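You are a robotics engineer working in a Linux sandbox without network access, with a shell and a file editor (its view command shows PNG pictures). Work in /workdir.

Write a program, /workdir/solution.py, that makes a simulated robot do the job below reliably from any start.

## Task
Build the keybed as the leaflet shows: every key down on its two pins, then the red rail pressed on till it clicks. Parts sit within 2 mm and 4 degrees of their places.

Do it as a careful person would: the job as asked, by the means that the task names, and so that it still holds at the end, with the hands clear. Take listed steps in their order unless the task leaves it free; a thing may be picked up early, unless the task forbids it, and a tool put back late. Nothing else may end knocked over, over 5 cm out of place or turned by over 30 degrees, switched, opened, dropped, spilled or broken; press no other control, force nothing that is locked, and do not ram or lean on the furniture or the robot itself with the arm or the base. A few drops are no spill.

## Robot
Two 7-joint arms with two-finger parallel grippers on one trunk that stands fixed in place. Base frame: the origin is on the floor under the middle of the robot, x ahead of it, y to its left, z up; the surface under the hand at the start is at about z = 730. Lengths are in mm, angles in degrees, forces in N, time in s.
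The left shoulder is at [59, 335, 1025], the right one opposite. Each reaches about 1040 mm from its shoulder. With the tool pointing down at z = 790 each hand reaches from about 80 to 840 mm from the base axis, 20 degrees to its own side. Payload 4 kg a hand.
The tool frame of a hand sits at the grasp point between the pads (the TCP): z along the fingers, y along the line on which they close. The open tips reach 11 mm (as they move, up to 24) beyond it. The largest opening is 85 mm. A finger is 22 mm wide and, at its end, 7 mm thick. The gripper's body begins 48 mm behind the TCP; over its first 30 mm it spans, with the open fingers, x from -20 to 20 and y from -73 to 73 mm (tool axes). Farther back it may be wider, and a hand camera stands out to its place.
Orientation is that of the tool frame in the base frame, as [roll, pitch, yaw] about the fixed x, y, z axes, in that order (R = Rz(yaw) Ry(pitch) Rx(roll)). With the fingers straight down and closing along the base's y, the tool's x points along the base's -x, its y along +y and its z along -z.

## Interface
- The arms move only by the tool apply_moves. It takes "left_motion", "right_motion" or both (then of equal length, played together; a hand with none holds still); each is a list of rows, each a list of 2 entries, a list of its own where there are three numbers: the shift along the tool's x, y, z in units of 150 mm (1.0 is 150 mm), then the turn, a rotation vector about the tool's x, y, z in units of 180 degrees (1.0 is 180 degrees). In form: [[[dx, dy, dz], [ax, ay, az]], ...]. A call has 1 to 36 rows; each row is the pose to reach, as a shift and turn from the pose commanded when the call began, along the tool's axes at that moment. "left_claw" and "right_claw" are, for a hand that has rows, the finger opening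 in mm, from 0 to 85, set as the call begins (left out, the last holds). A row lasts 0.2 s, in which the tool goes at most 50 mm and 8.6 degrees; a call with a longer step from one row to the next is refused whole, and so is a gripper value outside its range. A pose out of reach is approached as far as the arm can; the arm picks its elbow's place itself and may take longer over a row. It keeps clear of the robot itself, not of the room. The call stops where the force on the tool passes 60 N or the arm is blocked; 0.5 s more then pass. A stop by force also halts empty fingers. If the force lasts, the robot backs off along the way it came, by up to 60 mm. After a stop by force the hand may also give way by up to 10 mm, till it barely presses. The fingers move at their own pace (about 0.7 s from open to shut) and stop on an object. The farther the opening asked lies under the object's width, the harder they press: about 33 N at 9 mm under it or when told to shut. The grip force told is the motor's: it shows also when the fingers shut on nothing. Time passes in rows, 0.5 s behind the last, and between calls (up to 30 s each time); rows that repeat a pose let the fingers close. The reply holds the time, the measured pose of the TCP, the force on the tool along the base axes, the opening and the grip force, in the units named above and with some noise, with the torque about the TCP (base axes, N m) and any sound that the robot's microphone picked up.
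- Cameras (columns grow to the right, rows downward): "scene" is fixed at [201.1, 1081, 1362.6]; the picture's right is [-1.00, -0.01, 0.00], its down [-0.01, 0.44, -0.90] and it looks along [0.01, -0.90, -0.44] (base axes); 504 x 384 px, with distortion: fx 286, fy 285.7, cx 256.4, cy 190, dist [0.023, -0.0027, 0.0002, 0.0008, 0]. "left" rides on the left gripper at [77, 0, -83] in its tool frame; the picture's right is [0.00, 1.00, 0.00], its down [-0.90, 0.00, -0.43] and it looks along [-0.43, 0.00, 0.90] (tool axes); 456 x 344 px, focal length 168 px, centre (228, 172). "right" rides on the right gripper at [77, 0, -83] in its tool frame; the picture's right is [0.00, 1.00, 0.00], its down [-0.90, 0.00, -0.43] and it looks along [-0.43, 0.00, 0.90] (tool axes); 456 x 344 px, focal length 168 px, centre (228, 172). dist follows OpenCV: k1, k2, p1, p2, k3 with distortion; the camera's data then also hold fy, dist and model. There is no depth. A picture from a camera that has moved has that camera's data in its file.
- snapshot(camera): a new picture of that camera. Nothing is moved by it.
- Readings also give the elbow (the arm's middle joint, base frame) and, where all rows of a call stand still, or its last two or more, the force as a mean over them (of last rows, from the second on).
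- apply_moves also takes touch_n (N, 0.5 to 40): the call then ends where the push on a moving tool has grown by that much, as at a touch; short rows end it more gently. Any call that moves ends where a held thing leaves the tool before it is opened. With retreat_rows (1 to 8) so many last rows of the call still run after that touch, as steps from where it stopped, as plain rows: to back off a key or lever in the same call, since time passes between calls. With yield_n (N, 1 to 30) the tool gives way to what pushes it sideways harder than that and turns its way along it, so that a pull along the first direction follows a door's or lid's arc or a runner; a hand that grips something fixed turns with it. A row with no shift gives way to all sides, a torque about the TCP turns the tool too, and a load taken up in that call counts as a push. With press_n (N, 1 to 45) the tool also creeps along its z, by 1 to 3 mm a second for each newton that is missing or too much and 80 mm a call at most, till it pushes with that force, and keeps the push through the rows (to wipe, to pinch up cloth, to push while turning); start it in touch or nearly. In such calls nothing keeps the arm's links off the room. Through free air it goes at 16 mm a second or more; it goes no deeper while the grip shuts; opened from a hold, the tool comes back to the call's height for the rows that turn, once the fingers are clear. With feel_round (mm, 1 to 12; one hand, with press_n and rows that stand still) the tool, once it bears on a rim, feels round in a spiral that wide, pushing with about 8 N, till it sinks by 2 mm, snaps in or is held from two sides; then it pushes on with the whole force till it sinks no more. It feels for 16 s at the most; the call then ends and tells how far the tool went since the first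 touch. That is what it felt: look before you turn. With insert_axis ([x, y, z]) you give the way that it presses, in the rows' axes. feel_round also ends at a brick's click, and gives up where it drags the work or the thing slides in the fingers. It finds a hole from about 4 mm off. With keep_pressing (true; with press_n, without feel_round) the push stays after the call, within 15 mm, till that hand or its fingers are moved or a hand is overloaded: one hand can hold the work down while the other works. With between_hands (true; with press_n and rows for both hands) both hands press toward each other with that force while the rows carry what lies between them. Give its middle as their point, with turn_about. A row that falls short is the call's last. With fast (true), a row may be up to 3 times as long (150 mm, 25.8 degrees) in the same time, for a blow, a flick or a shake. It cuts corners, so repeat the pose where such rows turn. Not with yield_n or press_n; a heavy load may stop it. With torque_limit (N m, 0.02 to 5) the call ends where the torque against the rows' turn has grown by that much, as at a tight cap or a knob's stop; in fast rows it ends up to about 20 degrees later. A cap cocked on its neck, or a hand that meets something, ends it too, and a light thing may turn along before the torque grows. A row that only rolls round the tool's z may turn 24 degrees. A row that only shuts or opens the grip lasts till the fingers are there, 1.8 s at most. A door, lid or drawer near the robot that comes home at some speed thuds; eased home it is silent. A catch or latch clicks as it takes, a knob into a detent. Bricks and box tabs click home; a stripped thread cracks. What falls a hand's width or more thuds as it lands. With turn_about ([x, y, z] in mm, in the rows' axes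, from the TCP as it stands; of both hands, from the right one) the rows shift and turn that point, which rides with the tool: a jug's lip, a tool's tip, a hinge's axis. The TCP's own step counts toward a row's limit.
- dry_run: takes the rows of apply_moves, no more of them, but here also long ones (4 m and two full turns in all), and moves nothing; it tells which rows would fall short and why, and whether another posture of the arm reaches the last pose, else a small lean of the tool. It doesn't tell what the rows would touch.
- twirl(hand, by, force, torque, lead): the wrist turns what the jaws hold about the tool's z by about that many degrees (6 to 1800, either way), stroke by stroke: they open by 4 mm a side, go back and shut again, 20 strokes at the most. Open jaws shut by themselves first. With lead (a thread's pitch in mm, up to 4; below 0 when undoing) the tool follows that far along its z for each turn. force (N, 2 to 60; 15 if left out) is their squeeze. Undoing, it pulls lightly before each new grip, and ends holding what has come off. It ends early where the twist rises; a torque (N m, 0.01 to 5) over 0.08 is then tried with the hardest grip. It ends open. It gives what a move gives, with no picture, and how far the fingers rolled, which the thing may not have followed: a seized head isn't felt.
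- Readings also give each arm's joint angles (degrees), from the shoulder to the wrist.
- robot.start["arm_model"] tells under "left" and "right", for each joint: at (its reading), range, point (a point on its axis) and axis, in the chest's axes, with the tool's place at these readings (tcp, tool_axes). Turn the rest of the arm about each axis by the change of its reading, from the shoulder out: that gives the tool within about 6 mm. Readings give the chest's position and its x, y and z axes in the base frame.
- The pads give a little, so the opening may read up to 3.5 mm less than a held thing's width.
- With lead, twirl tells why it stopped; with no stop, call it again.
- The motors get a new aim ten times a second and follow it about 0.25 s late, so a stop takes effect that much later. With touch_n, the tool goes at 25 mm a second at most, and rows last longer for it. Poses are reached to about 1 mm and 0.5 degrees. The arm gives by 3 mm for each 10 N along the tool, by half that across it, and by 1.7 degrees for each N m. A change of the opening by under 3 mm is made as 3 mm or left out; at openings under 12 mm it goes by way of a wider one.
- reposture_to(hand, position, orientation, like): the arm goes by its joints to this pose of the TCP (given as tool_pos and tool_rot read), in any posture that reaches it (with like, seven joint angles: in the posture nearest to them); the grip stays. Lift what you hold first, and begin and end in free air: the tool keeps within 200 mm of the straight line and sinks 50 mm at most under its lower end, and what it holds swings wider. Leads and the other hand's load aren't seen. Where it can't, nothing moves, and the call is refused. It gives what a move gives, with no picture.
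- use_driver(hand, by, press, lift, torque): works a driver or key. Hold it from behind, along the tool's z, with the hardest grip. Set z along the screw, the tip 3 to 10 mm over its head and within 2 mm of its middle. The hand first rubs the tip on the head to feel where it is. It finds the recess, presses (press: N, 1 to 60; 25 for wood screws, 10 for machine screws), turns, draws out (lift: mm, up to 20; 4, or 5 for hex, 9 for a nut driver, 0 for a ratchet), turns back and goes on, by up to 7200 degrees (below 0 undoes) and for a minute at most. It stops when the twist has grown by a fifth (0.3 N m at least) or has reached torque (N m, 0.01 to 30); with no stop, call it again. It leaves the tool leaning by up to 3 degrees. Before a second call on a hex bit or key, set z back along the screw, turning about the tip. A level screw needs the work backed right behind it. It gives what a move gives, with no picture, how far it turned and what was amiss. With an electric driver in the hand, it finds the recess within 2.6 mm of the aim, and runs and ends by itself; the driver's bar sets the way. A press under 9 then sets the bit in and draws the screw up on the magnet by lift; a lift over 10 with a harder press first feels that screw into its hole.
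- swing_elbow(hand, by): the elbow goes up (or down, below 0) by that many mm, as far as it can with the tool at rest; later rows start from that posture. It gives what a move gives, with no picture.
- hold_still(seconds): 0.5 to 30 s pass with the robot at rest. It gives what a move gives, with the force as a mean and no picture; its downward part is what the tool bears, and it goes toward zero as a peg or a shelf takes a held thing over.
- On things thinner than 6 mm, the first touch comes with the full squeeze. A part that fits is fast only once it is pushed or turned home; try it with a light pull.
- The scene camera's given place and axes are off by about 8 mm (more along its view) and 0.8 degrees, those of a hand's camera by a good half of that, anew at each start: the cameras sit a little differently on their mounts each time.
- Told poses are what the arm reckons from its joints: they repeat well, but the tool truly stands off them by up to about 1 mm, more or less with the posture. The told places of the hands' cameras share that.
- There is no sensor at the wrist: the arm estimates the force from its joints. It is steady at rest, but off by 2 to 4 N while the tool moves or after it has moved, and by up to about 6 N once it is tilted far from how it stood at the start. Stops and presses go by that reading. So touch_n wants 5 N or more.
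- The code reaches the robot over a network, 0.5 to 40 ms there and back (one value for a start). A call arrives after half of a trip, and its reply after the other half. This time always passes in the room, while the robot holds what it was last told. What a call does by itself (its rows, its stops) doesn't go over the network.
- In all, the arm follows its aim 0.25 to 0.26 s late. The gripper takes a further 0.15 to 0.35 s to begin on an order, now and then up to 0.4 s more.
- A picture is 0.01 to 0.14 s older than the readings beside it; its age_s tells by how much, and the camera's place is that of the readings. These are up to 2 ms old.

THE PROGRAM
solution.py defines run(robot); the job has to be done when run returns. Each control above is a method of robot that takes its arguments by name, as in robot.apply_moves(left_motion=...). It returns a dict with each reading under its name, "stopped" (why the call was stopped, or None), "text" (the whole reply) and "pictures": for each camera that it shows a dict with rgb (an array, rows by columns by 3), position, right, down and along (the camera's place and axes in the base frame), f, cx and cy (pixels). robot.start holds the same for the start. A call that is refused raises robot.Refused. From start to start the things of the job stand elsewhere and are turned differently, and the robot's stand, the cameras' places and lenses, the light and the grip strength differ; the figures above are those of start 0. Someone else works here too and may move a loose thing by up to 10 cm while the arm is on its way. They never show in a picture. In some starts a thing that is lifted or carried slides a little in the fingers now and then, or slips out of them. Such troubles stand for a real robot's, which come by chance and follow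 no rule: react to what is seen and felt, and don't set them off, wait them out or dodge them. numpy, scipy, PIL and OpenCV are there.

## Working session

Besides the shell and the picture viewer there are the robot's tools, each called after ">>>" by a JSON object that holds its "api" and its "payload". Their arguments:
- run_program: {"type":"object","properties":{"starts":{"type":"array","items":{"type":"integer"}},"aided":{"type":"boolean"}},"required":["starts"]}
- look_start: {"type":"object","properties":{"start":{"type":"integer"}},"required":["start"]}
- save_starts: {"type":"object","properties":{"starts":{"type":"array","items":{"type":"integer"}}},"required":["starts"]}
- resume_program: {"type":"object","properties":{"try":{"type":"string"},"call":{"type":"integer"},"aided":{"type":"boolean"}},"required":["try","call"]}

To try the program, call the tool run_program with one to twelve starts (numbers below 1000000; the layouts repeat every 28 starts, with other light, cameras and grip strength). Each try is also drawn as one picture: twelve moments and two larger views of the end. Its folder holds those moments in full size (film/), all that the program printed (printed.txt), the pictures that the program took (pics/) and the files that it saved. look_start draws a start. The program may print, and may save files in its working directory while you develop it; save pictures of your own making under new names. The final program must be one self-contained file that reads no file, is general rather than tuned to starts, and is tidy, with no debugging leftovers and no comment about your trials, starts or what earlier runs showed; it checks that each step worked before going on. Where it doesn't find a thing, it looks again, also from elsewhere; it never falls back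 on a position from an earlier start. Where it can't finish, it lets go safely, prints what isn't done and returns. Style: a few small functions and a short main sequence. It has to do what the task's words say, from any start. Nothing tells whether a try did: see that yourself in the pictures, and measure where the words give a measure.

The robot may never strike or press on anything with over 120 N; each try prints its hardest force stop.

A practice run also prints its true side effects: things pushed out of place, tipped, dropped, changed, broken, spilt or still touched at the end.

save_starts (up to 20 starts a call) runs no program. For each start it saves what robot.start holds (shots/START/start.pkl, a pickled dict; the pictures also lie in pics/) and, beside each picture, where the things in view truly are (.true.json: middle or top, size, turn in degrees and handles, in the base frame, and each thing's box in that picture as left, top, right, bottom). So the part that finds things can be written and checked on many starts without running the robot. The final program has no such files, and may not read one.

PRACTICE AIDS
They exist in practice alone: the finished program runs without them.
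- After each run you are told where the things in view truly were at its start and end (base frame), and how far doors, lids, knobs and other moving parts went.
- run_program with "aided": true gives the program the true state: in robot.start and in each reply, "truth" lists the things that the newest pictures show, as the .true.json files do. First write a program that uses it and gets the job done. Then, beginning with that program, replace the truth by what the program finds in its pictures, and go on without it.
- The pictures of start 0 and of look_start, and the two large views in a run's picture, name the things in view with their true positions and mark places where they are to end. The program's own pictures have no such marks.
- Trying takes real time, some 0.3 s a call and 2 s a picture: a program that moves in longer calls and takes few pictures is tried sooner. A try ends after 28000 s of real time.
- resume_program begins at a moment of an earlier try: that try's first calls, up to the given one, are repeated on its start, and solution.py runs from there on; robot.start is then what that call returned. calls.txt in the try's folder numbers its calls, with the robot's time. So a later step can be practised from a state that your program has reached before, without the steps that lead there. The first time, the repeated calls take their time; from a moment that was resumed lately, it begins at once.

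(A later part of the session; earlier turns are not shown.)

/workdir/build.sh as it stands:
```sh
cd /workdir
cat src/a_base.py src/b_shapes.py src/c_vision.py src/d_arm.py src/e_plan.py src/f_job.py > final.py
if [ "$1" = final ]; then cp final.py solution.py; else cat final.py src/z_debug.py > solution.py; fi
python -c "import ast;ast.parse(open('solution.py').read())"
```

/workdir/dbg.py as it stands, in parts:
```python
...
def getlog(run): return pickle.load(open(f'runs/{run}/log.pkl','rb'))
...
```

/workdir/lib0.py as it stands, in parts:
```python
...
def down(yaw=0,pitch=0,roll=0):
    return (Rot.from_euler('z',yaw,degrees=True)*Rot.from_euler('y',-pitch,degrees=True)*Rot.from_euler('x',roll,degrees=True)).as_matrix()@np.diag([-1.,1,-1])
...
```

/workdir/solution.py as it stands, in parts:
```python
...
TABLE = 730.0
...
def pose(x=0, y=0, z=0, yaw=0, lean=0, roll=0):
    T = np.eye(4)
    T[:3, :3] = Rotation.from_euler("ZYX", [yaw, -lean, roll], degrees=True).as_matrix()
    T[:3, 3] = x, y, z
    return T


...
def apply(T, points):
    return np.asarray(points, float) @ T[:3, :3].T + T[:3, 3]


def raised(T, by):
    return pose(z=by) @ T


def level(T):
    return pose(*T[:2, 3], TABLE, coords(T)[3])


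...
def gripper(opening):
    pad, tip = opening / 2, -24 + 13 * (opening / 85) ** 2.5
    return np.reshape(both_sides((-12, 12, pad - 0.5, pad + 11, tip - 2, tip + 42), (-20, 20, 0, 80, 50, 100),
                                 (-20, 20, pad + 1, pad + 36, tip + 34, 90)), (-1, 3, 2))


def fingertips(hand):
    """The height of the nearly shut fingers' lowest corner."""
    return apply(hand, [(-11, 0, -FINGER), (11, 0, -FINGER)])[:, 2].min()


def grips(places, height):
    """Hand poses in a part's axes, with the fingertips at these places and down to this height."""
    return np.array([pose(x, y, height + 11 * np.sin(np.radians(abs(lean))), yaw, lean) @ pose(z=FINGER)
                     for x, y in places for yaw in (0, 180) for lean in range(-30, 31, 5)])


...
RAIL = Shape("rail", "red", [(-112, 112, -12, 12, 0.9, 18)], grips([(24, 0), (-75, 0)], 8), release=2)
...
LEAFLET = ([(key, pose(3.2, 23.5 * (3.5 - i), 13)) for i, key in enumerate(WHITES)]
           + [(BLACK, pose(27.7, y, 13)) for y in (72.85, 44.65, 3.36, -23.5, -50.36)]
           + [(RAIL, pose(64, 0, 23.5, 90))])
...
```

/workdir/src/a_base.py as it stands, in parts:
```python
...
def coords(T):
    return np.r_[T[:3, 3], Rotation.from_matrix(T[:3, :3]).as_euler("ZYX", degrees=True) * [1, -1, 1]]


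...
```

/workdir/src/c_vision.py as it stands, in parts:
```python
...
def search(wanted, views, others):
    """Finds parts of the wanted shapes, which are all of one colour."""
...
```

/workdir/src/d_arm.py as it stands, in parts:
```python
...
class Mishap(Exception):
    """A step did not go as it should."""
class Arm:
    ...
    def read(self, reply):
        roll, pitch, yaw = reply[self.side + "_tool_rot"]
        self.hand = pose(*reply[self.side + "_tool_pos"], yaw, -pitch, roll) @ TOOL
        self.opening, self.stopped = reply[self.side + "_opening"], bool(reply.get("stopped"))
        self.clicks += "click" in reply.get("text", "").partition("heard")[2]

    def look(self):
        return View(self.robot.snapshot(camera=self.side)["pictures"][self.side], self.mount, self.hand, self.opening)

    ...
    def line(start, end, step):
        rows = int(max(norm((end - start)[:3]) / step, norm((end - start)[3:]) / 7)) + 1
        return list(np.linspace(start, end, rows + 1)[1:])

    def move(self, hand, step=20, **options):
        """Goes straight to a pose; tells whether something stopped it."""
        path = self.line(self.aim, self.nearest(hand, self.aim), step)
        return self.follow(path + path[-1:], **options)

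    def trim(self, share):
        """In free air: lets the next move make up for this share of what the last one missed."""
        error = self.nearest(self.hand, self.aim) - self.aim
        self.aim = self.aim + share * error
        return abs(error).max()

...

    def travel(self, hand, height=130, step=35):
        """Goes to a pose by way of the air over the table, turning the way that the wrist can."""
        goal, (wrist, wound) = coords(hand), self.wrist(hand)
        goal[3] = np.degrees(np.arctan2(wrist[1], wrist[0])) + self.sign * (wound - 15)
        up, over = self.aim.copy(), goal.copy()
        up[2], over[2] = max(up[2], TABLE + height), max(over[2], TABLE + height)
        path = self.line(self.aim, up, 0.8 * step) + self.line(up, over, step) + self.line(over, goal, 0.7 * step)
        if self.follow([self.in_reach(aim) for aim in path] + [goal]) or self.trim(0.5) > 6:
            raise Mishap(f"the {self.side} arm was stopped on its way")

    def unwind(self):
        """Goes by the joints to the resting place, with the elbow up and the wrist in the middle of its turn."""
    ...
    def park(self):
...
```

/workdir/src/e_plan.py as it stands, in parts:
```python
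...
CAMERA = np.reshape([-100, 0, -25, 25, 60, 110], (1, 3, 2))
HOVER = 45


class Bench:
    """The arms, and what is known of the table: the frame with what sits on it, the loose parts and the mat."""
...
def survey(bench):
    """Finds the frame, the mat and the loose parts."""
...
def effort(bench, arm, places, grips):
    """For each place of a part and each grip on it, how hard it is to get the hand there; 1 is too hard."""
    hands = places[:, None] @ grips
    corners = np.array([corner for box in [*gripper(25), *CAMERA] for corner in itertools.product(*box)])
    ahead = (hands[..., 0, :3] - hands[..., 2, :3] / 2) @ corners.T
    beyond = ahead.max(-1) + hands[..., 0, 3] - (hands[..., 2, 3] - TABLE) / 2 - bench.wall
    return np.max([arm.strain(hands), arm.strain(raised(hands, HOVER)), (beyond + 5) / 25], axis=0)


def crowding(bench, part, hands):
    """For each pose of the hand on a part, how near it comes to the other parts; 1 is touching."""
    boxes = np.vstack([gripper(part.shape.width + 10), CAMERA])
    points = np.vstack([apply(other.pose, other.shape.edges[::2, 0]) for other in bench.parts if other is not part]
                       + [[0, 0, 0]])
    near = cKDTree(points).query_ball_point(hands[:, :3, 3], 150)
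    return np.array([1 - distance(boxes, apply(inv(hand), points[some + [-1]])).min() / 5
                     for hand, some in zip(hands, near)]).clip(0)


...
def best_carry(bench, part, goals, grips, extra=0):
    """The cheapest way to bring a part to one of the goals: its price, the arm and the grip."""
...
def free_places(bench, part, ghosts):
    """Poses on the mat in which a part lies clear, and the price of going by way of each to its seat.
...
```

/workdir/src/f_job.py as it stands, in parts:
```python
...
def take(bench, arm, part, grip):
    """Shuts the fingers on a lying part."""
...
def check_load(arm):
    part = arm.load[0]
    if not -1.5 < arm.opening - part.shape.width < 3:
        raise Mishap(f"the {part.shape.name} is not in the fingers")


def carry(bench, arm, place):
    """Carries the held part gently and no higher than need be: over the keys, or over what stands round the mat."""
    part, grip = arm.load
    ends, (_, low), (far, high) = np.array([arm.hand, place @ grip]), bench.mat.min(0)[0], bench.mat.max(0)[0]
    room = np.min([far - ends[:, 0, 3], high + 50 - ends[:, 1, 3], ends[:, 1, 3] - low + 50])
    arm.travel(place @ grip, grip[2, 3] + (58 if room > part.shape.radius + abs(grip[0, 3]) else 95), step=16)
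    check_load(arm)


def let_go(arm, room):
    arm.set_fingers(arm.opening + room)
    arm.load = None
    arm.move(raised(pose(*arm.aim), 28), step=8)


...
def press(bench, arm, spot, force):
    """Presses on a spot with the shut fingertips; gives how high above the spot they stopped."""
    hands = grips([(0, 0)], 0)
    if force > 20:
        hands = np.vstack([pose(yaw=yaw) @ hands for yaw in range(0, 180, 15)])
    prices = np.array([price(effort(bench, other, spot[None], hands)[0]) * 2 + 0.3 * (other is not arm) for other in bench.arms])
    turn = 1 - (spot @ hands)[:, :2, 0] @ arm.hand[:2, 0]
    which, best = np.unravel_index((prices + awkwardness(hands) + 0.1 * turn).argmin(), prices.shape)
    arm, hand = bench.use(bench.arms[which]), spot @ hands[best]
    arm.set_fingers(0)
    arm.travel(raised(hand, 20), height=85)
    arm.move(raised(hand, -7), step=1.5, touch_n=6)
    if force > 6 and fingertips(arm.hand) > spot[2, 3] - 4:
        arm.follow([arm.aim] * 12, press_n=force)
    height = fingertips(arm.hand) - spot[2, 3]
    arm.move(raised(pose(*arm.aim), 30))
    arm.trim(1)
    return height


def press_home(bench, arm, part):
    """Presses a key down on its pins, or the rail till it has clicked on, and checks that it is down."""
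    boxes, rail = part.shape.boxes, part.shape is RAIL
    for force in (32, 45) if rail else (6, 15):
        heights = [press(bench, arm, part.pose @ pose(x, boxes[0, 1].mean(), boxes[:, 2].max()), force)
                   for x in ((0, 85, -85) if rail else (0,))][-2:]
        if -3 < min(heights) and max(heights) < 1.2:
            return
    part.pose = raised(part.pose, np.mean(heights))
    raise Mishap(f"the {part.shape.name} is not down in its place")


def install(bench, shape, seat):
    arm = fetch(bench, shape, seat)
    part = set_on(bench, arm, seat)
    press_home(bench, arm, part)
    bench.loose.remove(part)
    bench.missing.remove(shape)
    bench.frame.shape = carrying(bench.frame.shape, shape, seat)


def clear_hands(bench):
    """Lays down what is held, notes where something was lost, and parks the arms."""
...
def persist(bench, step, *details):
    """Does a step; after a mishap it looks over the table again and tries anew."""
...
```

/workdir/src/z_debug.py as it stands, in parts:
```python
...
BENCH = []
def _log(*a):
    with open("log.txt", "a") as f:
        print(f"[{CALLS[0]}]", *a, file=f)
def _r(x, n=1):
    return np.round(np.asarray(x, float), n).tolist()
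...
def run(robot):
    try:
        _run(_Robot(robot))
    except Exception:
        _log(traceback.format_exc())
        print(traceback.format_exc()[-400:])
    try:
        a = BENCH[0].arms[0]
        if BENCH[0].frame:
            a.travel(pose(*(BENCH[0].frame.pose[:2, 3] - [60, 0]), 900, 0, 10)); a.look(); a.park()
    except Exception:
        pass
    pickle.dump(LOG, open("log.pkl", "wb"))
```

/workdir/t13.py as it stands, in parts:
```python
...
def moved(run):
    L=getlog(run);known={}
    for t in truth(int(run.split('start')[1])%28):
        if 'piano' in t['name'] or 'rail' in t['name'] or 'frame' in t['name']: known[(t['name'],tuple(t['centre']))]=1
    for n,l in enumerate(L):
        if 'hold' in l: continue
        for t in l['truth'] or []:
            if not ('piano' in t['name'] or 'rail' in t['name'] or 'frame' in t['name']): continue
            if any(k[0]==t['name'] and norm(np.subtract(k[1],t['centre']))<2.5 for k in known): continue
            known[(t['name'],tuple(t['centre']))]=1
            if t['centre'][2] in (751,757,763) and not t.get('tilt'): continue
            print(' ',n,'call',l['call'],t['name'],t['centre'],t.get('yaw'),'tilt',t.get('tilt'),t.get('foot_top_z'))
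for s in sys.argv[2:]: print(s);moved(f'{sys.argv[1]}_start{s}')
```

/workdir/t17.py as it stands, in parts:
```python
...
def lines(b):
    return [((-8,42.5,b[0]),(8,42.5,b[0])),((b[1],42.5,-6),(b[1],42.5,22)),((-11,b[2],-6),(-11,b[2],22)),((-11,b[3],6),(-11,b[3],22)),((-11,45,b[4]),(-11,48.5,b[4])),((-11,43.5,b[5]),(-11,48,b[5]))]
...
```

>>> {"api": "run_program", "payload": {"starts": [5,7,19,14,9,16,18,22], "aided": true}}

```text
start 5: the program ran to its end; ended at 1149 s after 561 calls; force stops 0; side effects: none; picture: runs/013_start5/film.png
truly, at the start (base frame, mm): keybed frame middle [729.0, -181.0, 747.0], turned -89.0 degrees; low c piano key middle [509.0, -235.0, 738.0], turned -111.0 degrees; black piano key middle [501.0, 60.0, 744.0], turned 92.0 degrees; d piano key middle [484.0, 7.0, 738.0], turned 90.0 degrees; black piano key middle [516.0, -448.0, 744.0], turned -85.0 degrees; e piano key middle [500.0, -313.0, 738.0], turned -90.0 degrees; f piano key middle [555.0, -130.0, 738.0], turned -93.0 degrees; black piano key middle [660.0, 4.0, 744.0], turned 101.0 degrees; g piano key middle [503.0, -370.0, 738.0], turned -83.0 degrees; black piano key middle [578.0, 122.0, 744.0], turned 47.0 degrees; a piano key middle [763.0, 35.0, 738.0], turned 22.0 degrees; black piano key middle [678.0, 97.0, 744.0], turned 143.0 degrees; b piano key middle [549.0, -492.0, 738.0], turned 86.0 degrees; high c piano key middle [529.0, -64.0, 738.0], turned -97.0 degrees; key rail middle [744.0, -482.0, 739.0], turned -40.0 degrees; brown mailer left inner wall middle [545.0, -550.0, 731.0], turned to -0.0 degrees (shut 90.0, open 0.0)
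truly, at the end (base frame, mm): keybed frame middle [708.0, -185.0, 747.0], turned -92.0 degrees; low c piano key middle [714.0, -102.0, 751.0], turned -92.0 degrees; black piano key middle [738.0, -113.0, 757.0], turned -92.0 degrees; d piano key middle [713.0, -126.0, 751.0], turned -92.0 degrees; black piano key middle [737.0, -141.0, 757.0], turned -92.0 degrees; e piano key middle [712.0, -149.0, 751.0], turned -92.0 degrees; f piano key middle [711.0, -173.0, 751.0], turned -92.0 degrees; black piano key middle [735.0, -209.0, 757.0], turned -92.0 degrees; g piano key middle [711.0, -197.0, 751.0], turned -92.0 degrees; black piano key middle [736.0, -183.0, 757.0], turned -92.0 degrees; a piano key middle [710.0, -220.0, 751.0], turned -92.0 degrees; black piano key middle [733.0, -236.0, 757.0], turned -92.0 degrees; b piano key middle [709.0, -243.0, 751.0], turned -92.0 degrees; high c piano key middle [708.0, -267.0, 751.0], turned -92.0 degrees; key rail middle [772.0, -187.0, 763.0], turned 88.0 degrees; brown mailer left front ear middle [475.0, -624.0, 731.0], turned to -0.0 degrees (shut 90.0, open 0.0)
truly, parts that move: brown mailer left inner wall turns from 90 (shut) to 0 (open) degrees: -0 at the start, -0 to -0 on the way, -0 at the end; brown mailer left lid wing turns from 90 (shut) to 0 (open) degrees: 0 at the start, 0 to 0 on the way, 0 at the end; brown mailer left wall top turns from 90 (shut) to 0 (open) degrees: -0 at the start, -0 to -0 on the way, -0 at the end; brown mailer front wall turns from 90 (shut) to 0 (open) degrees: 0 at the start, 0 to 0 on the way, 0 at the end; brown mailer left front ear turns from 90 (shut) to 0 (open) degrees: -0 at the start, -0 to -0 on the way, -0 at the end
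Trying again: the right arm was stopped on its way
Trying again: the left arm was stopped on its way
Trying again: the left arm was stopped on its way

start 7: the program ran to its end; ended at 1007 s after 491 calls; force stops 0; side effects: none; picture: runs/013_start7/film.png
truly, at the start (base frame, mm): keybed frame middle [687.0, -48.0, 747.0], turned -83.0 degrees; low c piano key middle [499.0, -58.0, 738.0], turned 88.0 degrees; black piano key middle [446.0, 279.0, 744.0], turned 23.0 degrees; d piano key middle [588.0, 125.0, 738.0], turned -101.0 degrees; black piano key middle [467.0, -306.0, 744.0], turned 113.0 degrees; e piano key middle [639.0, -292.0, 738.0], turned 107.0 degrees; f piano key middle [511.0, -156.0, 738.0], turned 90.0 degrees; black piano key middle [780.0, 145.0, 744.0], turned -160.0 degrees; g piano key middle [589.0, -214.0, 738.0], turned 77.0 degrees; black piano key middle [456.0, 164.0, 744.0], turned 97.0 degrees; a piano key middle [546.0, 249.0, 738.0], turned 168.0 degrees; black piano key middle [700.0, 239.0, 744.0], turned -98.0 degrees; b piano key middle [510.0, -114.0, 738.0], turned -91.0 degrees; high c piano key middle [741.0, 292.0, 738.0], turned 95.0 degrees; key rail middle [762.0, -349.0, 739.0], turned 104.0 degrees; claw arm middle [505.0, 401.0, 759.0], turned -75.0 degrees
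truly, at the end (base frame, mm): keybed frame middle [687.0, -48.0, 747.0], turned -83.0 degrees; low c piano key middle [680.0, 33.0, 751.0], turned -83.0 degrees; black piano key middle [705.0, 28.0, 757.0], turned -83.0 degrees; d piano key middle [683.0, 10.0, 751.0], turned -83.0 degrees; black piano key middle [709.0, -1.0, 757.0], turned -83.0 degrees; e piano key middle [686.0, -13.0, 751.0], turned -83.0 degrees; f piano key middle [689.0, -36.0, 751.0], turned -83.0 degrees; black piano key middle [717.0, -69.0, 757.0], turned -83.0 degrees; g piano key middle [692.0, -60.0, 751.0], turned -83.0 degrees; black piano key middle [713.0, -42.0, 757.0], turned -83.0 degrees; a piano key middle [695.0, -83.0, 751.0], turned -83.0 degrees; black piano key middle [720.0, -95.0, 757.0], turned -82.0 degrees; b piano key middle [697.0, -106.0, 751.0], turned -84.0 degrees; high c piano key middle [700.0, -129.0, 751.0], turned -83.0 degrees; key rail middle [751.0, -41.0, 763.0], turned -83.0 degrees; brown mailer left front ear middle [475.0, -474.0, 731.0], turned to -0.0 degrees (shut 90.0, open 0.0)
truly, parts that move: brown mailer left front ear turns from 90 (shut) to 0 (open) degrees: -0 at the start, -0 to -0 on the way, -0 at the end; brown mailer left inner wall turns from 90 (shut) to 0 (open) degrees: -0 at the start, -0 to -0 on the way, -0 at the end; brown mailer left lid wing turns from 90 (shut) to 0 (open) degrees: 0 at the start, 0 to 0 on the way, 0 at the end; brown mailer left back ear turns from 90 (shut) to 0 (open) degrees: 0 at the start, 0 to 0 on the way, 0 at the end; brown mailer tuck flap turns from 90 (shut) to 0 (open) degrees: -0 at the start, -0 to -0 on the way, -0 at the end; brown mailer left wall top turns from 90 (shut) to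 0 (open) degrees: -0 at the start, -0 to -0 on the way, -0 at the end; brown mailer front wall turns from 90 (shut) to 0 (open) degrees: 0 at the start, 0 to 0 on the way, 0 at the end; brown mailer left outer wall turns from 90 (shut) to 0 (open) degrees: -0 at the start, -0 to -0 on the way, -0 at the end
Trying again: the left arm was stopped on its way
Trying again: the left arm was stopped on its way

start 19: the program ran to its end; ended at 922 s after 455 calls; force stops 0; side effects: none; picture: runs/013_start19/film.png
truly, at the start (base frame, mm): keybed frame middle [671.0, -102.0, 747.0], turned -76.0 degrees; low c piano key middle [462.0, -105.0, 738.0], turned -86.0 degrees; black piano key middle [458.0, 256.0, 744.0], turned -46.0 degrees; d piano key middle [444.0, 59.0, 738.0], turned -76.0 degrees; black piano key middle [368.0, -347.0, 744.0], turned 11.0 degrees; e piano key middle [459.0, -228.0, 738.0], turned 88.0 degrees; f piano key middle [450.0, -53.0, 738.0], turned -88.0 degrees; black piano key middle [670.0, 214.0, 744.0], turned 173.0 degrees; g piano key middle [485.0, -378.0, 738.0], turned 120.0 degrees; black piano key middle [769.0, 129.0, 744.0], turned -6.0 degrees; a piano key middle [467.0, 168.0, 738.0], turned 93.0 degrees; black piano key middle [693.0, 77.0, 744.0], turned 73.0 degrees; b piano key middle [459.0, -164.0, 738.0], turned -82.0 degrees; high c piano key middle [452.0, 3.0, 738.0], turned -92.0 degrees; key rail middle [649.0, -379.0, 739.0], turned 55.0 degrees; bent model leg middle [566.0, 335.0, 769.0], turned -70.0 degrees
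truly, at the end (base frame, mm): keybed frame middle [671.0, -102.0, 747.0], turned -76.0 degrees; low c piano key middle [655.0, -22.0, 751.0], turned -76.0 degrees; black piano key middle [680.0, -25.0, 757.0], turned -75.0 degrees; d piano key middle [660.0, -44.0, 751.0], turned -76.0 degrees; black piano key middle [697.0, -92.0, 757.0], turned -76.0 degrees; e piano key middle [666.0, -67.0, 751.0], turned -76.0 degrees; f piano key middle [672.0, -90.0, 751.0], turned -76.0 degrees; black piano key middle [687.0, -52.0, 757.0], turned -75.0 degrees; g piano key middle [677.0, -113.0, 751.0], turned -76.0 degrees; black piano key middle [710.0, -144.0, 757.0], turned -76.0 degrees; a piano key middle [683.0, -135.0, 751.0], turned -76.0 degrees; black piano key middle [704.0, -118.0, 757.0], turned -76.0 degrees; b piano key middle [689.0, -159.0, 751.0], turned -76.0 degrees; high c piano key middle [694.0, -181.0, 751.0], turned -76.0 degrees; key rail middle [734.0, -87.0, 763.0], turned -76.0 degrees; brown mailer left front ear middle [425.0, -524.0, 731.0], turned to -0.0 degrees (shut 90.0, open 0.0)
truly, parts that move: brown mailer left front ear turns from 90 (shut) to 0 (open) degrees: -0 at the start, -0 to -0 on the way, -0 at the end; brown mailer left inner wall turns from 90 (shut) to 0 (open) degrees: -0 at the start, -0 to -0 on the way, -0 at the end; brown mailer left back ear turns from 90 (shut) to 0 (open) degrees: 0 at the start, 0 to 0 on the way, 0 at the end; brown mailer left lid wing turns from 90 (shut) to 0 (open) degrees: 0 at the start, 0 to 0 on the way, 0 at the end; brown mailer left wall top turns from 90 (shut) to 0 (open) degrees: -0 at the start, -0 to -0 on the way, -0 at the end; brown mailer front wall turns from 90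 (shut) to 0 (open) degrees: 0 at the start, 0 to 0 on the way, 0 at the end; brown mailer left outer wall turns from 90 (shut) to 0 (open) degrees: -0 at the start, -0 to -0 on the way, -0 at the end
Trying again: the F key is not where it was

start 14: the program ran to its end; ended at 939 s after 469 calls; force stops 0; side effects: none; picture: runs/013_start14/film.png
truly, at the start (base frame, mm): keybed frame middle [663.0, -46.0, 747.0], turned 8.0 degrees; low c piano key middle [459.0, -106.0, 738.0], turned -87.0 degrees; black piano key middle [496.0, 146.0, 744.0], turned -85.0 degrees; d piano key middle [615.0, -234.0, 738.0], turned -81.0 degrees; black piano key middle [434.0, -369.0, 744.0], turned 12.0 degrees; e piano key middle [451.0, -208.0, 738.0], turned -91.0 degrees; f piano key middle [457.0, -43.0, 738.0], turned -95.0 degrees; black piano key middle [681.0, 90.0, 744.0], turned 64.0 degrees; g piano key middle [481.0, -298.0, 738.0], turned -91.0 degrees; black piano key middle [600.0, 206.0, 744.0], turned -65.0 degrees; a piano key middle [375.0, 103.0, 738.0], turned 164.0 degrees; black piano key middle [487.0, 213.0, 744.0], turned 130.0 degrees; b piano key middle [459.0, -162.0, 738.0], turned -84.0 degrees; high c piano key middle [529.0, 88.0, 738.0], turned -97.0 degrees; key rail middle [629.0, -350.0, 739.0], turned 173.0 degrees; brown mailer left inner wall middle [495.0, -450.0, 731.0], turned to -0.0 degrees (shut 90.0, open 0.0)
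truly, at the end (base frame, mm): keybed frame middle [664.0, -46.0, 747.0], turned 8.0 degrees; low c piano key middle [581.0, -54.0, 751.0], turned 8.0 degrees; black piano key middle [615.0, -24.0, 757.0], turned 8.0 degrees; d piano key middle [605.0, -50.0, 751.0], turned 8.0 degrees; black piano key middle [683.0, -15.0, 757.0], turned 7.0 degrees; e piano key middle [628.0, -47.0, 751.0], turned 8.0 degrees; f piano key middle [651.0, -44.0, 751.0], turned 8.0 degrees; black piano key middle [656.0, -18.0, 757.0], turned 8.0 degrees; g piano key middle [674.0, -41.0, 751.0], turned 8.0 degrees; black piano key middle [710.0, -12.0, 757.0], turned 8.0 degrees; a piano key middle [698.0, -38.0, 751.0], turned 8.0 degrees; black piano key middle [587.0, -28.0, 757.0], turned 8.0 degrees; b piano key middle [722.0, -34.0, 751.0], turned 8.0 degrees; high c piano key middle [745.0, -31.0, 751.0], turned 8.0 degrees; key rail middle [655.0, 18.0, 763.0], turned 8.0 degrees; brown mailer left front ear middle [425.0, -524.0, 731.0], turned to -0.0 degrees (shut 90.0, open 0.0)
truly, parts that move: brown mailer left inner wall turns from 90 (shut) to 0 (open) degrees: -0 at the start, -0 to -0 on the way, -0 at the end; brown mailer left front ear turns from 90 (shut) to 0 (open) degrees: -0 at the start, -0 to -0 on the way, -0 at the end; brown mailer left lid wing turns from 90 (shut) to 0 (open) degrees: 0 at the start, 0 to 0 on the way, 0 at the end; brown mailer left outer wall turns from 90 (shut) to 0 (open) degrees: -0 at the start, -0 to -0 on the way, -0 at the end; brown mailer front wall turns from 90 (shut) to 0 (open) degrees: 0 at the start, 0 to 0 on the way, 0 at the end; brown mailer left wall top turns from 90 (shut) to 0 (open) degrees: -0 at the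 start, -0 to -0 on the way, -0 at the end
Trying again: the right arm was stopped on its way
Trying again: the left arm was stopped on its way

start 9: the program ran to its end; ended at 948 s after 487 calls; force stops 0; side effects: none; picture: runs/013_start9/film.png
truly, at the start (base frame, mm): keybed frame middle [731.0, -160.0, 747.0], turned -89.0 degrees; low c piano key middle [513.0, -157.0, 738.0], turned -92.0 degrees; black piano key middle [595.0, 158.0, 744.0], turned 138.0 degrees; d piano key middle [456.0, -4.0, 738.0], turned 167.0 degrees; black piano key middle [445.0, -466.0, 744.0], turned 22.0 degrees; e piano key middle [544.0, -306.0, 738.0], turned -104.0 degrees; f piano key middle [494.0, -105.0, 738.0], turned -93.0 degrees; black piano key middle [591.0, -25.0, 744.0], turned 112.0 degrees; g piano key middle [563.0, -376.0, 738.0], turned 84.0 degrees; black piano key middle [445.0, 182.0, 744.0], turned -19.0 degrees; a piano key middle [501.0, 194.0, 738.0], turned 6.0 degrees; black piano key middle [757.0, 84.0, 744.0], turned 37.0 degrees; b piano key middle [551.0, -207.0, 738.0], turned -100.0 degrees; high c piano key middle [720.0, 168.0, 738.0], turned -81.0 degrees; key rail middle [730.0, -414.0, 739.0], turned 103.0 degrees; claw arm middle [505.0, 301.0, 759.0], turned -75.0 degrees
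truly, at the end (base frame, mm): keybed frame middle [699.0, -163.0, 747.0], turned -91.0 degrees; low c piano key middle [704.0, -81.0, 751.0], turned -91.0 degrees; black piano key middle [595.0, 158.0, 744.0], turned 138.0 degrees; d piano key middle [704.0, -104.0, 751.0], turned -92.0 degrees; black piano key middle [445.0, -466.0, 744.0], turned 22.0 degrees; e piano key middle [703.0, -127.0, 751.0], turned -91.0 degrees; f piano key middle [702.0, -151.0, 751.0], turned -91.0 degrees; black piano key middle [591.0, -25.0, 744.0], turned 112.0 degrees; g piano key middle [702.0, -174.0, 751.0], turned -91.0 degrees; black piano key middle [445.0, 182.0, 744.0], turned -19.0 degrees; a piano key middle [702.0, -198.0, 751.0], turned -92.0 degrees; black piano key middle [760.0, 74.0, 744.0], turned 41.0 degrees; b piano key middle [701.0, -222.0, 751.0], turned -91.0 degrees; high c piano key middle [729.0, 99.0, 751.0], turned -139.0 degrees; key rail middle [730.0, -414.0, 739.0], turned 103.0 degrees; brown mailer left front ear middle [475.0, -574.0, 731.0], turned to -0.0 degrees (shut 90.0, open 0.0)
truly, parts that move: brown mailer left front ear turns from 90 (shut) to 0 (open) degrees: -0 at the start, -0 to -0 on the way, -0 at the end; brown mailer left inner wall turns from 90 (shut) to 0 (open) degrees: -0 at the start, -0 to -0 on the way, -0 at the end; brown mailer left wall top turns from 90 (shut) to 0 (open) degrees: -0 at the start, -0 to -0 on the way, -0 at the end; brown mailer left lid wing turns from 90 (shut) to 0 (open) degrees: 0 at the start, 0 to 0 on the way, 0 at the end; brown mailer left back ear turns from 90 (shut) to 0 (open) degrees: 0 at the start, 0 to 0 on the way, 0 at the end
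Trying again: the left arm was stopped on its way
Trying again: a C4 key is not to be seen
Trying again: a C4 key is not to be seen
Trying again: a C4 key is not to be seen
Trying again: a C4 key is not to be seen
Trying again: a C4 key is not to be seen
Trying again: a C4 key is not to be seen
Not done: C4 key, black key, black key, black key, black key, black key, rail

start 16: the program ran to its end; ended at 773 s after 369 calls; force stops 0; side effects: none; picture: runs/013_start16/film.png
truly, at the start (base frame, mm): keybed frame middle [655.0, -35.0, 747.0], turned 3.0 degrees; low c piano key middle [450.0, -50.0, 738.0], turned -89.0 degrees; black piano key middle [413.0, 193.0, 744.0], turned -99.0 degrees; d piano key middle [520.0, 105.0, 738.0], turned -78.0 degrees; black piano key middle [727.0, -394.0, 744.0], turned 157.0 degrees; e piano key middle [646.0, -158.0, 738.0], turned 94.0 degrees; f piano key middle [440.0, 30.0, 738.0], turned -90.0 degrees; black piano key middle [421.0, 315.0, 744.0], turned 27.0 degrees; g piano key middle [457.0, -265.0, 738.0], turned 86.0 degrees; black piano key middle [761.0, 169.0, 744.0], turned -17.0 degrees; a piano key middle [710.0, 275.0, 738.0], turned 103.0 degrees; black piano key middle [684.0, 174.0, 744.0], turned 73.0 degrees; b piano key middle [642.0, -261.0, 738.0], turned 74.0 degrees; high c piano key middle [449.0, -172.0, 738.0], turned -132.0 degrees; key rail middle [473.0, -344.0, 739.0], turned 0.0 degrees; brown mailer left inner wall middle [495.0, -401.0, 731.0], turned to -0.0 degrees (shut 90.0, open 0.0)
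truly, at the end (base frame, mm): keybed frame middle [655.0, -35.0, 747.0], turned 3.0 degrees; low c piano key middle [573.0, -36.0, 751.0], turned 3.0 degrees; black piano key middle [581.0, -11.0, 757.0], turned 3.0 degrees; d piano key middle [596.0, -35.0, 751.0], turned 3.0 degrees; black piano key middle [677.0, -7.0, 757.0], turned 2.0 degrees; e piano key middle [620.0, -34.0, 751.0], turned 3.0 degrees; f piano key middle [643.0, -32.0, 751.0], turned 3.0 degrees; black piano key middle [651.0, -8.0, 757.0], turned 2.0 degrees; g piano key middle [666.0, -31.0, 751.0], turned 2.0 degrees; black piano key middle [704.0, -6.0, 757.0], turned 2.0 degrees; a piano key middle [691.0, -30.0, 751.0], turned 3.0 degrees; black piano key middle [609.0, -9.0, 757.0], turned 3.0 degrees; b piano key middle [714.0, -29.0, 751.0], turned 3.0 degrees; high c piano key middle [737.0, -28.0, 751.0], turned 3.0 degrees; key rail middle [653.0, 29.0, 763.0], turned -177.0 degrees; brown mailer left front ear middle [425.0, -474.0, 731.0], turned to -0.0 degrees (shut 90.0, open 0.0)
truly, parts that move: brown mailer left inner wall turns from 90 (shut) to 0 (open) degrees: -0 at the start, -0 to -0 on the way, -0 at the end; brown mailer left front ear turns from 90 (shut) to 0 (open) degrees: -0 at the start, -0 to -0 on the way, -0 at the end; brown mailer left lid wing turns from 90 (shut) to 0 (open) degrees: 0 at the start, 0 to 0 on the way, 0 at the end; brown mailer front wall turns from 90 (shut) to 0 (open) degrees: 0 at the start, 0 to 0 on the way, 0 at the end

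start 18: the program ran to its end; ended at 856 s after 411 calls; force stops 0; side effects: none; picture: runs/013_start18/film.png
truly, at the start (base frame, mm): keybed frame middle [737.0, -13.0, 747.0], turned -80.0 degrees; low c piano key middle [514.0, -66.0, 738.0], turned -75.0 degrees; black piano key middle [549.0, 45.0, 744.0], turned 99.0 degrees; d piano key middle [514.0, 100.0, 738.0], turned -83.0 degrees; black piano key middle [488.0, -304.0, 744.0], turned 38.0 degrees; e piano key middle [534.0, -141.0, 738.0], turned -102.0 degrees; f piano key middle [531.0, -1.0, 738.0], turned -87.0 degrees; black piano key middle [537.0, 289.0, 744.0], turned 138.0 degrees; g piano key middle [500.0, -218.0, 738.0], turned -89.0 degrees; black piano key middle [683.0, 240.0, 744.0], turned 91.0 degrees; a piano key middle [495.0, 179.0, 738.0], turned -108.0 degrees; black piano key middle [604.0, 234.0, 744.0], turned -175.0 degrees; b piano key middle [775.0, -252.0, 738.0], turned 0.0 degrees; high c piano key middle [781.0, 245.0, 738.0], turned -23.0 degrees; key rail middle [634.0, -304.0, 739.0], turned 75.0 degrees; claw arm middle [505.0, 401.0, 759.0], turned -75.0 degrees
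truly, at the end (base frame, mm): keybed frame middle [725.0, -10.0, 747.0], turned -78.0 degrees; low c piano key middle [711.0, 70.0, 751.0], turned -78.0 degrees; black piano key middle [757.0, -28.0, 757.0], turned -78.0 degrees; d piano key middle [716.0, 48.0, 751.0], turned -78.0 degrees; black piano key middle [752.0, -2.0, 757.0], turned -78.0 degrees; e piano key middle [721.0, 25.0, 751.0], turned -78.0 degrees; f piano key middle [726.0, 2.0, 751.0], turned -78.0 degrees; black piano key middle [743.0, 39.0, 757.0], turned -78.0 degrees; g piano key middle [731.0, -22.0, 751.0], turned -78.0 degrees; black piano key middle [763.0, -53.0, 757.0], turned -78.0 degrees; a piano key middle [736.0, -44.0, 751.0], turned -78.0 degrees; black piano key middle [736.0, 67.0, 757.0], turned -78.0 degrees; b piano key middle [741.0, -67.0, 751.0], turned -78.0 degrees; high c piano key middle [746.0, -90.0, 751.0], turned -78.0 degrees; key rail middle [788.0, 2.0, 763.0], turned 102.0 degrees; brown mailer left front ear middle [475.0, -474.0, 731.0], turned to -0.0 degrees (shut 90.0, open 0.0)
truly, parts that move: brown mailer left front ear turns from 90 (shut) to 0 (open) degrees: -0 at the start, -0 to -0 on the way, -0 at the end; brown mailer left inner wall turns from 90 (shut) to 0 (open) degrees: -0 at the start, -0 to -0 on the way, -0 at the end; brown mailer left lid wing turns from 90 (shut) to 0 (open) degrees: 0 at the start, 0 to 0 on the way, 0 at the end; brown mailer left back ear turns from 90 (shut) to 0 (open) degrees: 0 at the start, 0 to 0 on the way, 0 at the end; brown mailer left wall top turns from 90 (shut) to 0 (open) degrees: -0 at the start, -0 to -0 on the way, -0 at the end; brown mailer front wall turns from 90 (shut) to 0 (open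) degrees: 0 at the start, 0 to 0 on the way, 0 at the end; brown mailer left outer wall turns from 90 (shut) to 0 (open) degrees: -0 at the start, -0 to -0 on the way, -0 at the end

start 22: the program ran to its end; ended at 763 s after 379 calls; force stops 0; side effects: none; picture: runs/013_start22/film.png
truly, at the start (base frame, mm): keybed frame middle [721.0, -158.0, 747.0], turned -80.0 degrees; low c piano key middle [528.0, -168.0, 738.0], turned -95.0 degrees; black piano key middle [769.0, 95.0, 744.0], turned -116.0 degrees; d piano key middle [519.0, -59.0, 738.0], turned -84.0 degrees; black piano key middle [445.0, -388.0, 744.0], turned -110.0 degrees; e piano key middle [477.0, -327.0, 738.0], turned 78.0 degrees; f piano key middle [662.0, -332.0, 738.0], turned -107.0 degrees; black piano key middle [675.0, 4.0, 744.0], turned 75.0 degrees; g piano key middle [415.0, -135.0, 738.0], turned 2.0 degrees; black piano key middle [540.0, 157.0, 744.0], turned -7.0 degrees; a piano key middle [589.0, 68.0, 738.0], turned -100.0 degrees; black piano key middle [473.0, 73.0, 744.0], turned -22.0 degrees; b piano key middle [665.0, -509.0, 738.0], turned 111.0 degrees; high c piano key middle [535.0, -116.0, 738.0], turned -90.0 degrees; key rail middle [618.0, -426.0, 739.0], turned 5.0 degrees; brown mailer left inner wall middle [545.0, -550.0, 731.0], turned to -0.0 degrees (shut 90.0, open 0.0)
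truly, at the end (base frame, mm): keybed frame middle [689.0, -178.0, 747.0], turned -83.0 degrees; low c piano key middle [682.0, -95.0, 751.0], turned -83.0 degrees; black piano key middle [723.0, -224.0, 757.0], turned -83.0 degrees; d piano key middle [685.0, -119.0, 751.0], turned -83.0 degrees; black piano key middle [708.0, -102.0, 757.0], turned -83.0 degrees; key rail middle [753.0, -169.0, 763.0], turned -83.0 degrees; brown mailer left front ear middle [475.0, -624.0, 731.0], turned to -0.0 degrees (shut 90.0, open 0.0); brown mailer left inner wall middle [545.0, -550.0, 731.0], turned to -0.0 degrees (shut 90.0, open 0.0); brown mailer left wall top middle [545.0, -580.0, 731.0], turned to -0.0 degrees (shut 90.0, open 0.0); keybed leaflet middle [960.0, -267.0, 863.0], turned -89.0 degrees; brown mailer left outer wall middle [545.0, -611.0, 731.0], turned to -0.0 degrees (shut 90.0, open 0.0); brown mailer front wall middle [474.0, -715.0, 731.0], turned to 0.0 degrees (shut 90.0, open 0.0); brown mailer middle [545.0, -715.0, 731.0], turned -90.0 degrees; brown mailer left back ear middle [615.0, -624.0, 731.0], turned to 0.0 degrees (shut 90.0, open 0.0); bent model leg middle [616.0, 235.0, 769.0], turned -70.0 degrees; model torso middle [729.0, 234.0, 755.0], turned -115.0 degrees
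truly, parts that move: brown mailer left inner wall turns from 90 (shut) to 0 (open) degrees: -0 at the start, -0 to -0 on the way, -0 at the end; brown mailer left lid wing turns from 90 (shut) to 0 (open) degrees: 0 at the start, 0 to 0 on the way, 0 at the end; brown mailer front wall turns from 90 (shut) to 0 (open) degrees: 0 at the start, 0 to 0 on the way, 0 at the end; brown mailer left back ear turns from 90 (shut) to 0 (open) degrees: 0 at the start, 0 to 0 on the way, 0 at the end; brown mailer left outer wall turns from 90 (shut) to 0 (open) degrees: -0 at the start, -0 to -0 on the way, -0 at the end; brown mailer lid turns from 90 (shut) to 0 (open) degrees: -0 at the start, -0 to -0 on the way, -0 at the end; brown mailer left front ear turns from 90 (shut) to 0 (open) degrees: -0 at the start, -0 to -0 on the way, -0 at the end; brown mailer left wall top turns from 90 (shut) to 0 (open) degrees: -0 at the start, -0 to -0 on the way, -0 at the end
```

```bash
cd /workdir; cat > summ.py <<'E'
import re,glob,sys,numpy as np
for f in sorted(glob.glob(f'runs/{sys.argv[1]}_*/log.txt')):
    cur=None;ev=[];H=[];so=[];last=''
    for l in open(f):
        n=l[1:l.find(']')]
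        m=re.match(r'\[\d+\] install (.*)',l)
        if m: cur=m.group(1).replace(' key','')
        m=re.match(r'\[\d+\] set_on (\[.*\]) (\w+)',l)
        if m:
            c=eval(m.group(1));so.append(c)
            if c[2]>=8.5: ev.append(f'{n}:miss {cur}{c[:3]}')
        m=re.match(r'\[\d+\] press (\d+) N height (\S+)',l)
        if m: 
            if cur=='rail': ev.append(f'P{m.group(1)}:{m.group(2)}')
            else: H.append(float(m.group(2)))
        if 'MISHAP' in l: ev.append(f'{n}:!{cur} '+(('SLIP' if 'held thing' in last else 'STOP '+last[-90:-1]) if 'on its way' in l else l.split('MISHAP ')[1].strip()))
        if 'SOUND' in l: ev.append(f'{n}:'+('click' if 'click' in l else 'thud'))
        if 'hand_over' in l: ev.append(f'{n}:HANDOVER')
        if 'Traceback' in l: ev.append('TRACEBACK')
        if 'follow' in l: last=l
    so=np.array(so or [[0]*6])
    print(f.split('/')[1][4:],f'h {min(H or [0])}..{max(H or [0])} xy sd',so[:,:2].std(0).round(1),'; '.join(ev))
E
python summ.py 013; grep -h "SOUND\|PRESSED" runs/013_start7/log.txt | cut -c1-250; grep -h -B1 -A2 "press_n" runs/013_start18/log.txt | grep follow | cut -c1-200
```

```text
start14 h -0.5..-0.1 xy sd [0.8 0.4] 253:!black SLIP; 313:miss black[-0.5, -0.8, 13.6]; 318:miss black[-1.0, -0.5, 13.7]; 323:miss black[-2.1, -0.3, 13.6]; 342:!black SLIP; 453:thud; P32:0.0; P32:-0.1; P32:-0.1
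start16 h -0.2..0.2 xy sd [0.3 0.3] 353:thud; P32:0.1; P32:-0.1; P32:0.2
start18 h -0.4..-0.0 xy sd [0.3 0.4] 395:thud; P32:1.0; P32:0.1; P32:-0.1
start19 h -0.8..-0.3 xy sd [0.6 0.3] 109:!F the F key is not where it was; 341:miss black[0.6, 0.2, 12.4]; 346:miss black[-0.9, 0.2, 10.7]; 384:miss black[-0.6, -0.3, 13.1]; 389:miss black[0.4, -0.3, 13.0]; 428:miss rail[0.1, -0.6, 8.9]; 439:thud; P32:0.1; P32:0.2; P32:-0.4
start22 h -0.8..-0.3 xy sd [0.3 0.3] 363:thud; P32:-0.2; P32:-0.1; P32:-0.1; 379:!rail STOP 0.2, -0.1] stop  F [2.8, 0.6, -0.7] open 20.8 [44.2, 75.3, -22.8, 2.3, 29.7, 95.2, 135.9]
start5 h -0.4..-0.2 xy sd [0.2 0.3] 141:!F SLIP; 236:!A SLIP; 292:!A SLIP; 545:thud; P32:0.3; P32:0.1; P32:0.1
start7 h -0.3..0.2 xy sd [0.2 0.3] 229:!black SLIP; 285:!black SLIP; 464:miss rail[0.3, -0.3, 8.9]; 475:thud; P32:0.9; P32:0.3; P32:0.4
start9 h -0.2..0.1 xy sd [0.3 0.3] 215:!C4 SLIP; 261:!C4 a C4 key is not to be seen; 305:!C4 a C4 key is not to be seen; 349:!C4 a C4 key is not to be seen; 393:!C4 a C4 key is not to be seen; 437:!C4 a C4 key is not to be seen; 481:!C4 a C4 key is not to be seen; 481:!C4 too many mishaps
[475] SOUND ['heard: snap'] snap
[475] PRESSED 962.3 heard: snap
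[480] PRESSED 972.8 chest axes: [[1.0, 0.0, 0.0011], [0.0, 1.0, -0.0001], [-0.0011, 0.0001, 1.0]]
[486] PRESSED 991.7 chest axes: [[1.0, 0.0, 0.0011], [0.0, 1.0, 0.0], [-0.0011, 0.0, 1.0]]
[394]   follow left [779.7, 8.6, 804.2, 147.1, -25.1, 0.0] {'press_n': 32} err [-11.5, -3.6, -11.2, 0.0, -0.4, -0.5] stop  F [-13.0, 8.2, 27.0] open 0.0 [22.1, 65.6, -0.5, 47.2, -5.5, 42.2, 13.8]
[395]   follow left [779.7, 8.6, 834.2, 147.1, -25.1, 0.0] {} err [0.1, -0.1, -35.5, 0.0, 0.3, -0.2] stop  F [-1.1, -1.3, -0.8] open 0.0 [22.4, 65.4, -0.4, 46.4, -5.4, 43.8, 13.4]
[399]   follow left [763.5, 90.7, 798.1, 147.0, -20.0, 0.0] {'press_n': 32} err [-5.5, -1.1, -2.1, -0.1, 0.0, 0.0] stop  F [-17.6, 7.6, 26.5] open 0.0 [15.4, 61.0, -2.6, 55.8, -4.9, 44.3, 19.8]
[400]   follow left [763.5, 90.7, 828.1, 147.0, -20.0, 0.0] {} err [-0.0, 0.2, -23.2, -0.1, 0.0, 0.1] stop  F [-1.5, -1.0, 0.8] open 0.0 [15.4, 60.4, -2.7, 55.4, -4.9, 45.2, 19.7]
[405]   follow right [796.0, -82.0, 799.2, -168.0, -25.0, -0.0] {'press_n': 32} err [-9.2, -0.3, -5.8, -0.1, -0.2, -0.1] stop  F [-17.3, -7.6, 26.7] open 0.0 [24.3, 63.2, 12.1, 53.3, -11.2, 39.5, -2.2
[406]   follow right [796.0, -82.0, 829.2, -168.0, -25.0, -0.0] {} err [0.7, 0.7, -28.6, -0.1, 0.1, -0.0] stop  F [-0.1, -2.2, -1.9] open 0.0 [24.2, 62.9, 12.2, 52.7, -10.9, 40.6, -2.3]
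```

```bash
cd /workdir; python - <<'E'
from dbg import *
import re
for s in (5,7,9,14):
    L=getlog(f'013_start{s}');lines=open(f'runs/013_start{s}/log.txt').read().split('\n')
    for i,l in enumerate(lines):
        if 'held thing' in l:
            tk=[x for x in lines[:i] if '] take' in x][-1];c0=int(re.match(r'\[(\d+)',lines[i-1]).group(1));c=int(re.match(r'\[(\d+)',l).group(1))
            sv=[x for x in L if 'before' in x and x['call']>c][0]
            last=[(n,coords(p)[:4].round()) for n,_,p,_ in sv['before']['loose'] if p[2,3]>735][0]
            n=L.index(sv) if 0 else [k for k,x in enumerate(L) if x is sv][0]
            T={(t['name'],tuple(t['centre'])):t for x in L[n:n+20] for t in x['truth'] if last[0].split()[0].lower().replace('c4','high c') +' piano' in t['name']}
            t=min(T.values(),key=lambda t:norm(np.subtract(t['centre'][:2],last[1][:2])))
            print(s,tk[tk.index('take'):tk.index('grip')],'chunk',c-c0,re.search(r'row \d+',l).group(0),'lost at',last[1],'->',t['centre'],t['yaw']+90,t['tilt'],t['foot_top_z'])
E
```

```text
5 take right F key at [540.0, -125.0, 730.0, -20.0, -0.0, 0.0]  chunk 1 row 7 lost at [ 557. -128.  789.  -18.] -> [543.0, -138.0, 738.0] -13.0 0 [730.0, 747.0]
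5 take left A key at [762.7, 35.2, 730.0, 111.6, -0.0, -0.0]  chunk 1 row 6 lost at [763.  35. 797. 112.] -> [762.0, 41.0, 738.0] 110.0 0 [730.0, 747.0]
5 take left A key at [761.6, 40.5, 730.0, 110.1, 0.0, -0.0]  chunk 1 row 7 lost at [762.  41. 811. 110.] -> [751.0, 53.0, 738.0] 115.0 0 [730.0, 747.0]
7 take left black key at [456.1, 164.8, 730.0, -172.8, -0.0, -0.0]  chunk 1 row 6 lost at [ 456.  164.  788. -174.] -> [481.0, 166.0, 744.0] 205.0 0 [730.0, 758.0]
7 take left black key at [445.5, 278.2, 730.0, 113.3, 0.0, 0.0]  chunk 1 row 4 lost at [445. 278. 775. 113.] -> [444.0, 281.0, 744.0] 112.0 0 [730.0, 758.0]
9 take left C4 key at [719.5, 168.2, 730.0, 9.4, 0.0, -0.0]  chunk 1 row 11 lost at [695. 140. 825.  19.] -> [729.0, 99.0, 751.0] -49.0 85 [730.0, 772.0]
14 take right black key at [434.0, -369.2, 730.0, 101.4, 0.0, 0.0]  chunk 1 row 6 lost at [ 434. -369.  790.  102.] -> [432.0, -351.0, 744.0] 103.0 0 [730.0, 758.0]
14 take left black key at [599.9, 205.9, 730.0, 25.6, 0.0, 0.0]  chunk 1 row 9 lost at [603. 196. 825.  27.] -> [670.0, 237.0, 744.0] 17.0 0 [730.0, 758.0]
```

```bash
cd /workdir; cat > ed.py <<'E'
def sub(f,a,b):
    f='src/'+f;s=open(f).read();assert s.count(a)==1,(f,s.count(a),a);open(f,'w').write(s.replace(a,b))
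def between(f,a,b,new):
    f='src/'+f;s=open(f).read();i=s.index(a);j=s.index(b,i+1) if b else len(s);open(f,'w').write(s[:i]+new+s[j:])
E
python - <<'E'
from ed import *
sub('d_arm.py','''self.clicks += "click" in reply.get("text", "").partition("heard")[2]''','''self.clicks += any(sound in str(reply.get("heard")) for sound in ("snap", "click"))''')
sub('d_arm.py','''def travel(self, hand, height=130, step=35):
        """Goes to a pose by way of the air over the table, turning the way that the wrist can."""''','''def travel(self, hand, height=130, step=35, fence=np.asarray):
        """Goes to a pose by way of the air over the table, turning the way that the wrist can."""''')
sub('d_arm.py','''path = self.line(self.aim, up, 0.8 * step) + self.line(up, over, step) + self.line(over, goal, 0.7 * step)''',
'''across = [fence(aim) for aim in self.line(up, over, step)]
        path = (self.line(self.aim, up, 0.8 * step) + self.line(up, across[0], step) + across[1:]
                + self.line(across[-1], goal, 0.7 * step))''')
sub('e_plan.py','''HOVER = 45
''','''CORNERS = np.array([corner for box in [*gripper(25), *CAMERA] for corner in itertools.product(*box)])
HOVER = 45
''')
between('e_plan.py','''    corners = np.array([corner for box in [*gripper(25), *CAMERA] for corner in itertools.product(*box)])
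    ahead''','    beyond =','''    ahead = (hands[..., 0, :3] - hands[..., 2, :3] / 2) @ CORNERS.T
''')
sub('e_plan.py','''def crowding(''','''def fenced(bench, points, aim):
    """The coordinates of a hand, drawn in till these points of it are clear of what stands round the mat."""
    x, y, z = apply(pose(*aim), points).T
    low, sides = y[z < z.min() + 35], bench.mat[:, 0, 1]
    back = max((x - (z - TABLE) / 2).max() - bench.wall, 0)
    return aim - [back, max(low.max() - sides.max() - 45, 0) + min(low.min() - sides.min() + 45, 0), 0, 0, 0, 0]


def crowding(''')
between('f_job.py','def carry(','def let_go','''def carry(bench, arm, place):
    """Carries the held part gently, just over the height of the keybed."""
    part, grip = arm.load
    points = np.vstack([CORNERS, apply(inv(grip), part.shape.footprint)])
    arm.travel(place @ grip, grip[2, 3] + 57, step=16, fence=functools.partial(fenced, bench, points))
    check_load(arm)


''')
between('f_job.py','    height = fingertips(arm.hand) - spot[2, 3]','def install','''    height = fingertips(arm.hand) - spot[2, 3]
    arm.move(pose(*arm.aim) @ pose(z=25 + 1.2 * force))
    arm.trim(1)
    return height


def press_home(bench, arm, part):
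    """Presses a key down on its pins, or the rail till it clicks, and checks that it is down."""
    boxes, rail, clicks = part.shape.boxes, part.shape is RAIL, sum(other.clicks for other in bench.arms)
    for x, force in ((0, 33), (85, 40), (-85, 40), (0, 45)) if rail else ((0, 6), (0, 15)):
        height = press(bench, arm, part.pose @ pose(x, boxes[0, 1].mean(), boxes[:, 2].max()), force)
        clicked = sum(other.clicks for other in bench.arms) > clicks
        if -3 < height < 1.5 and (clicked or not rail) or force == 45 and abs(height) < 0.8:
            return
    part.pose = raised(part.pose, height)
    raise Mishap(f"the {part.shape.name} is not down in its place")


''')
sub('z_debug.py','''    try:
        a = BENCH[0].arms[0]
        if BENCH[0].frame:
            a.travel(pose(*(BENCH[0].frame.pose[:2, 3] - [60, 0]), 900, 0, 10)); a.look(); a.park()
    except Exception:
        pass
''','''    if BENCH[0].frame:
        a = BENCH[0].arms[int(BENCH[0].frame.pose[1, 3] < 0)]
        a.travel(pose(*(BENCH[0].frame.pose[:2, 3] - [20, 0]), 870, 0, 10)); a.look(); a.park()
''')
E
cat > src/y_drop.py <<'E'


def _run(robot):
    bench = Bench(robot)
    rng = np.random.default_rng(int(robot.start["pictures"]["left"]["rgb"].sum()))
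    for arm in bench.arms:
        arm.unwind()
    persist(bench, bring_frame_near)
    for shape, seat in LEAFLET[:rng.integers(1, 6)]:
        persist(bench, install, shape, seat)
    done = []
    for colour in list(rng.permutation(["white", "white", "white", "black", "black", "black", "black"])) + ["red"]:
        try:
            parts = [p for p in bench.loose if p.shape.colour == colour and p.ready and not any(p is d for d in done)]
            kind = rng.choice(["free", "part", "frame"], p=[0.3, 0.4, 0.3])
            for _ in range(30):
                if not parts:
                    raise Mishap("none left")
                part = parts[rng.integers(len(parts))]
                if kind == "free":
                    pl = free_places(bench, part, [])[0]; place = pl[rng.integers(len(pl))]
                elif kind == "part":
                    o = [p for p in bench.loose if p is not part]; place = level(o[rng.integers(len(o))].pose @ pose(*rng.uniform(-1, 1, 2) * [45, 30], 0, rng.uniform(0, 360)))
                else:
                    place = level(bench.frame.pose @ pose(*rng.uniform(-1, 1, 2) * [90, 120], 0, rng.uniform(0, 360)))
                if cv2.pointPolygonTest(bench.mat, tuple(place[:2, 3]), True) < 70:
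                    continue
                place = raised(place, 60 if kind == "frame" else 48) @ pose(roll=rng.choice([0, 0, 35, -35, 55, -55]))
                cost, arm, grip = best_carry(bench, part, place[None], part.shape.grips[abs(part.shape.grips[:, 2, 0]) < 0.2])
                if cost < 1.5:
                    break
            else:
                raise Mishap("no plan")
            take(bench, arm, part, grip)
            carry(bench, arm, place)
            part.pose = arm.hand @ inv(grip)
            _log("DROP", kind, part.shape.name, _r(coords(part.pose)))
            let_go(arm, 25)
            done.append(part)
        except Mishap:
            if not any(a.load for a in bench.arms):
                continue
        clear_hands(bench)
        survey(bench)
E
sh build.sh; cat src/y_drop.py >> solution.py; python -c "import ast;ast.parse(open('solution.py').read())"
```

```text
(no output)
```

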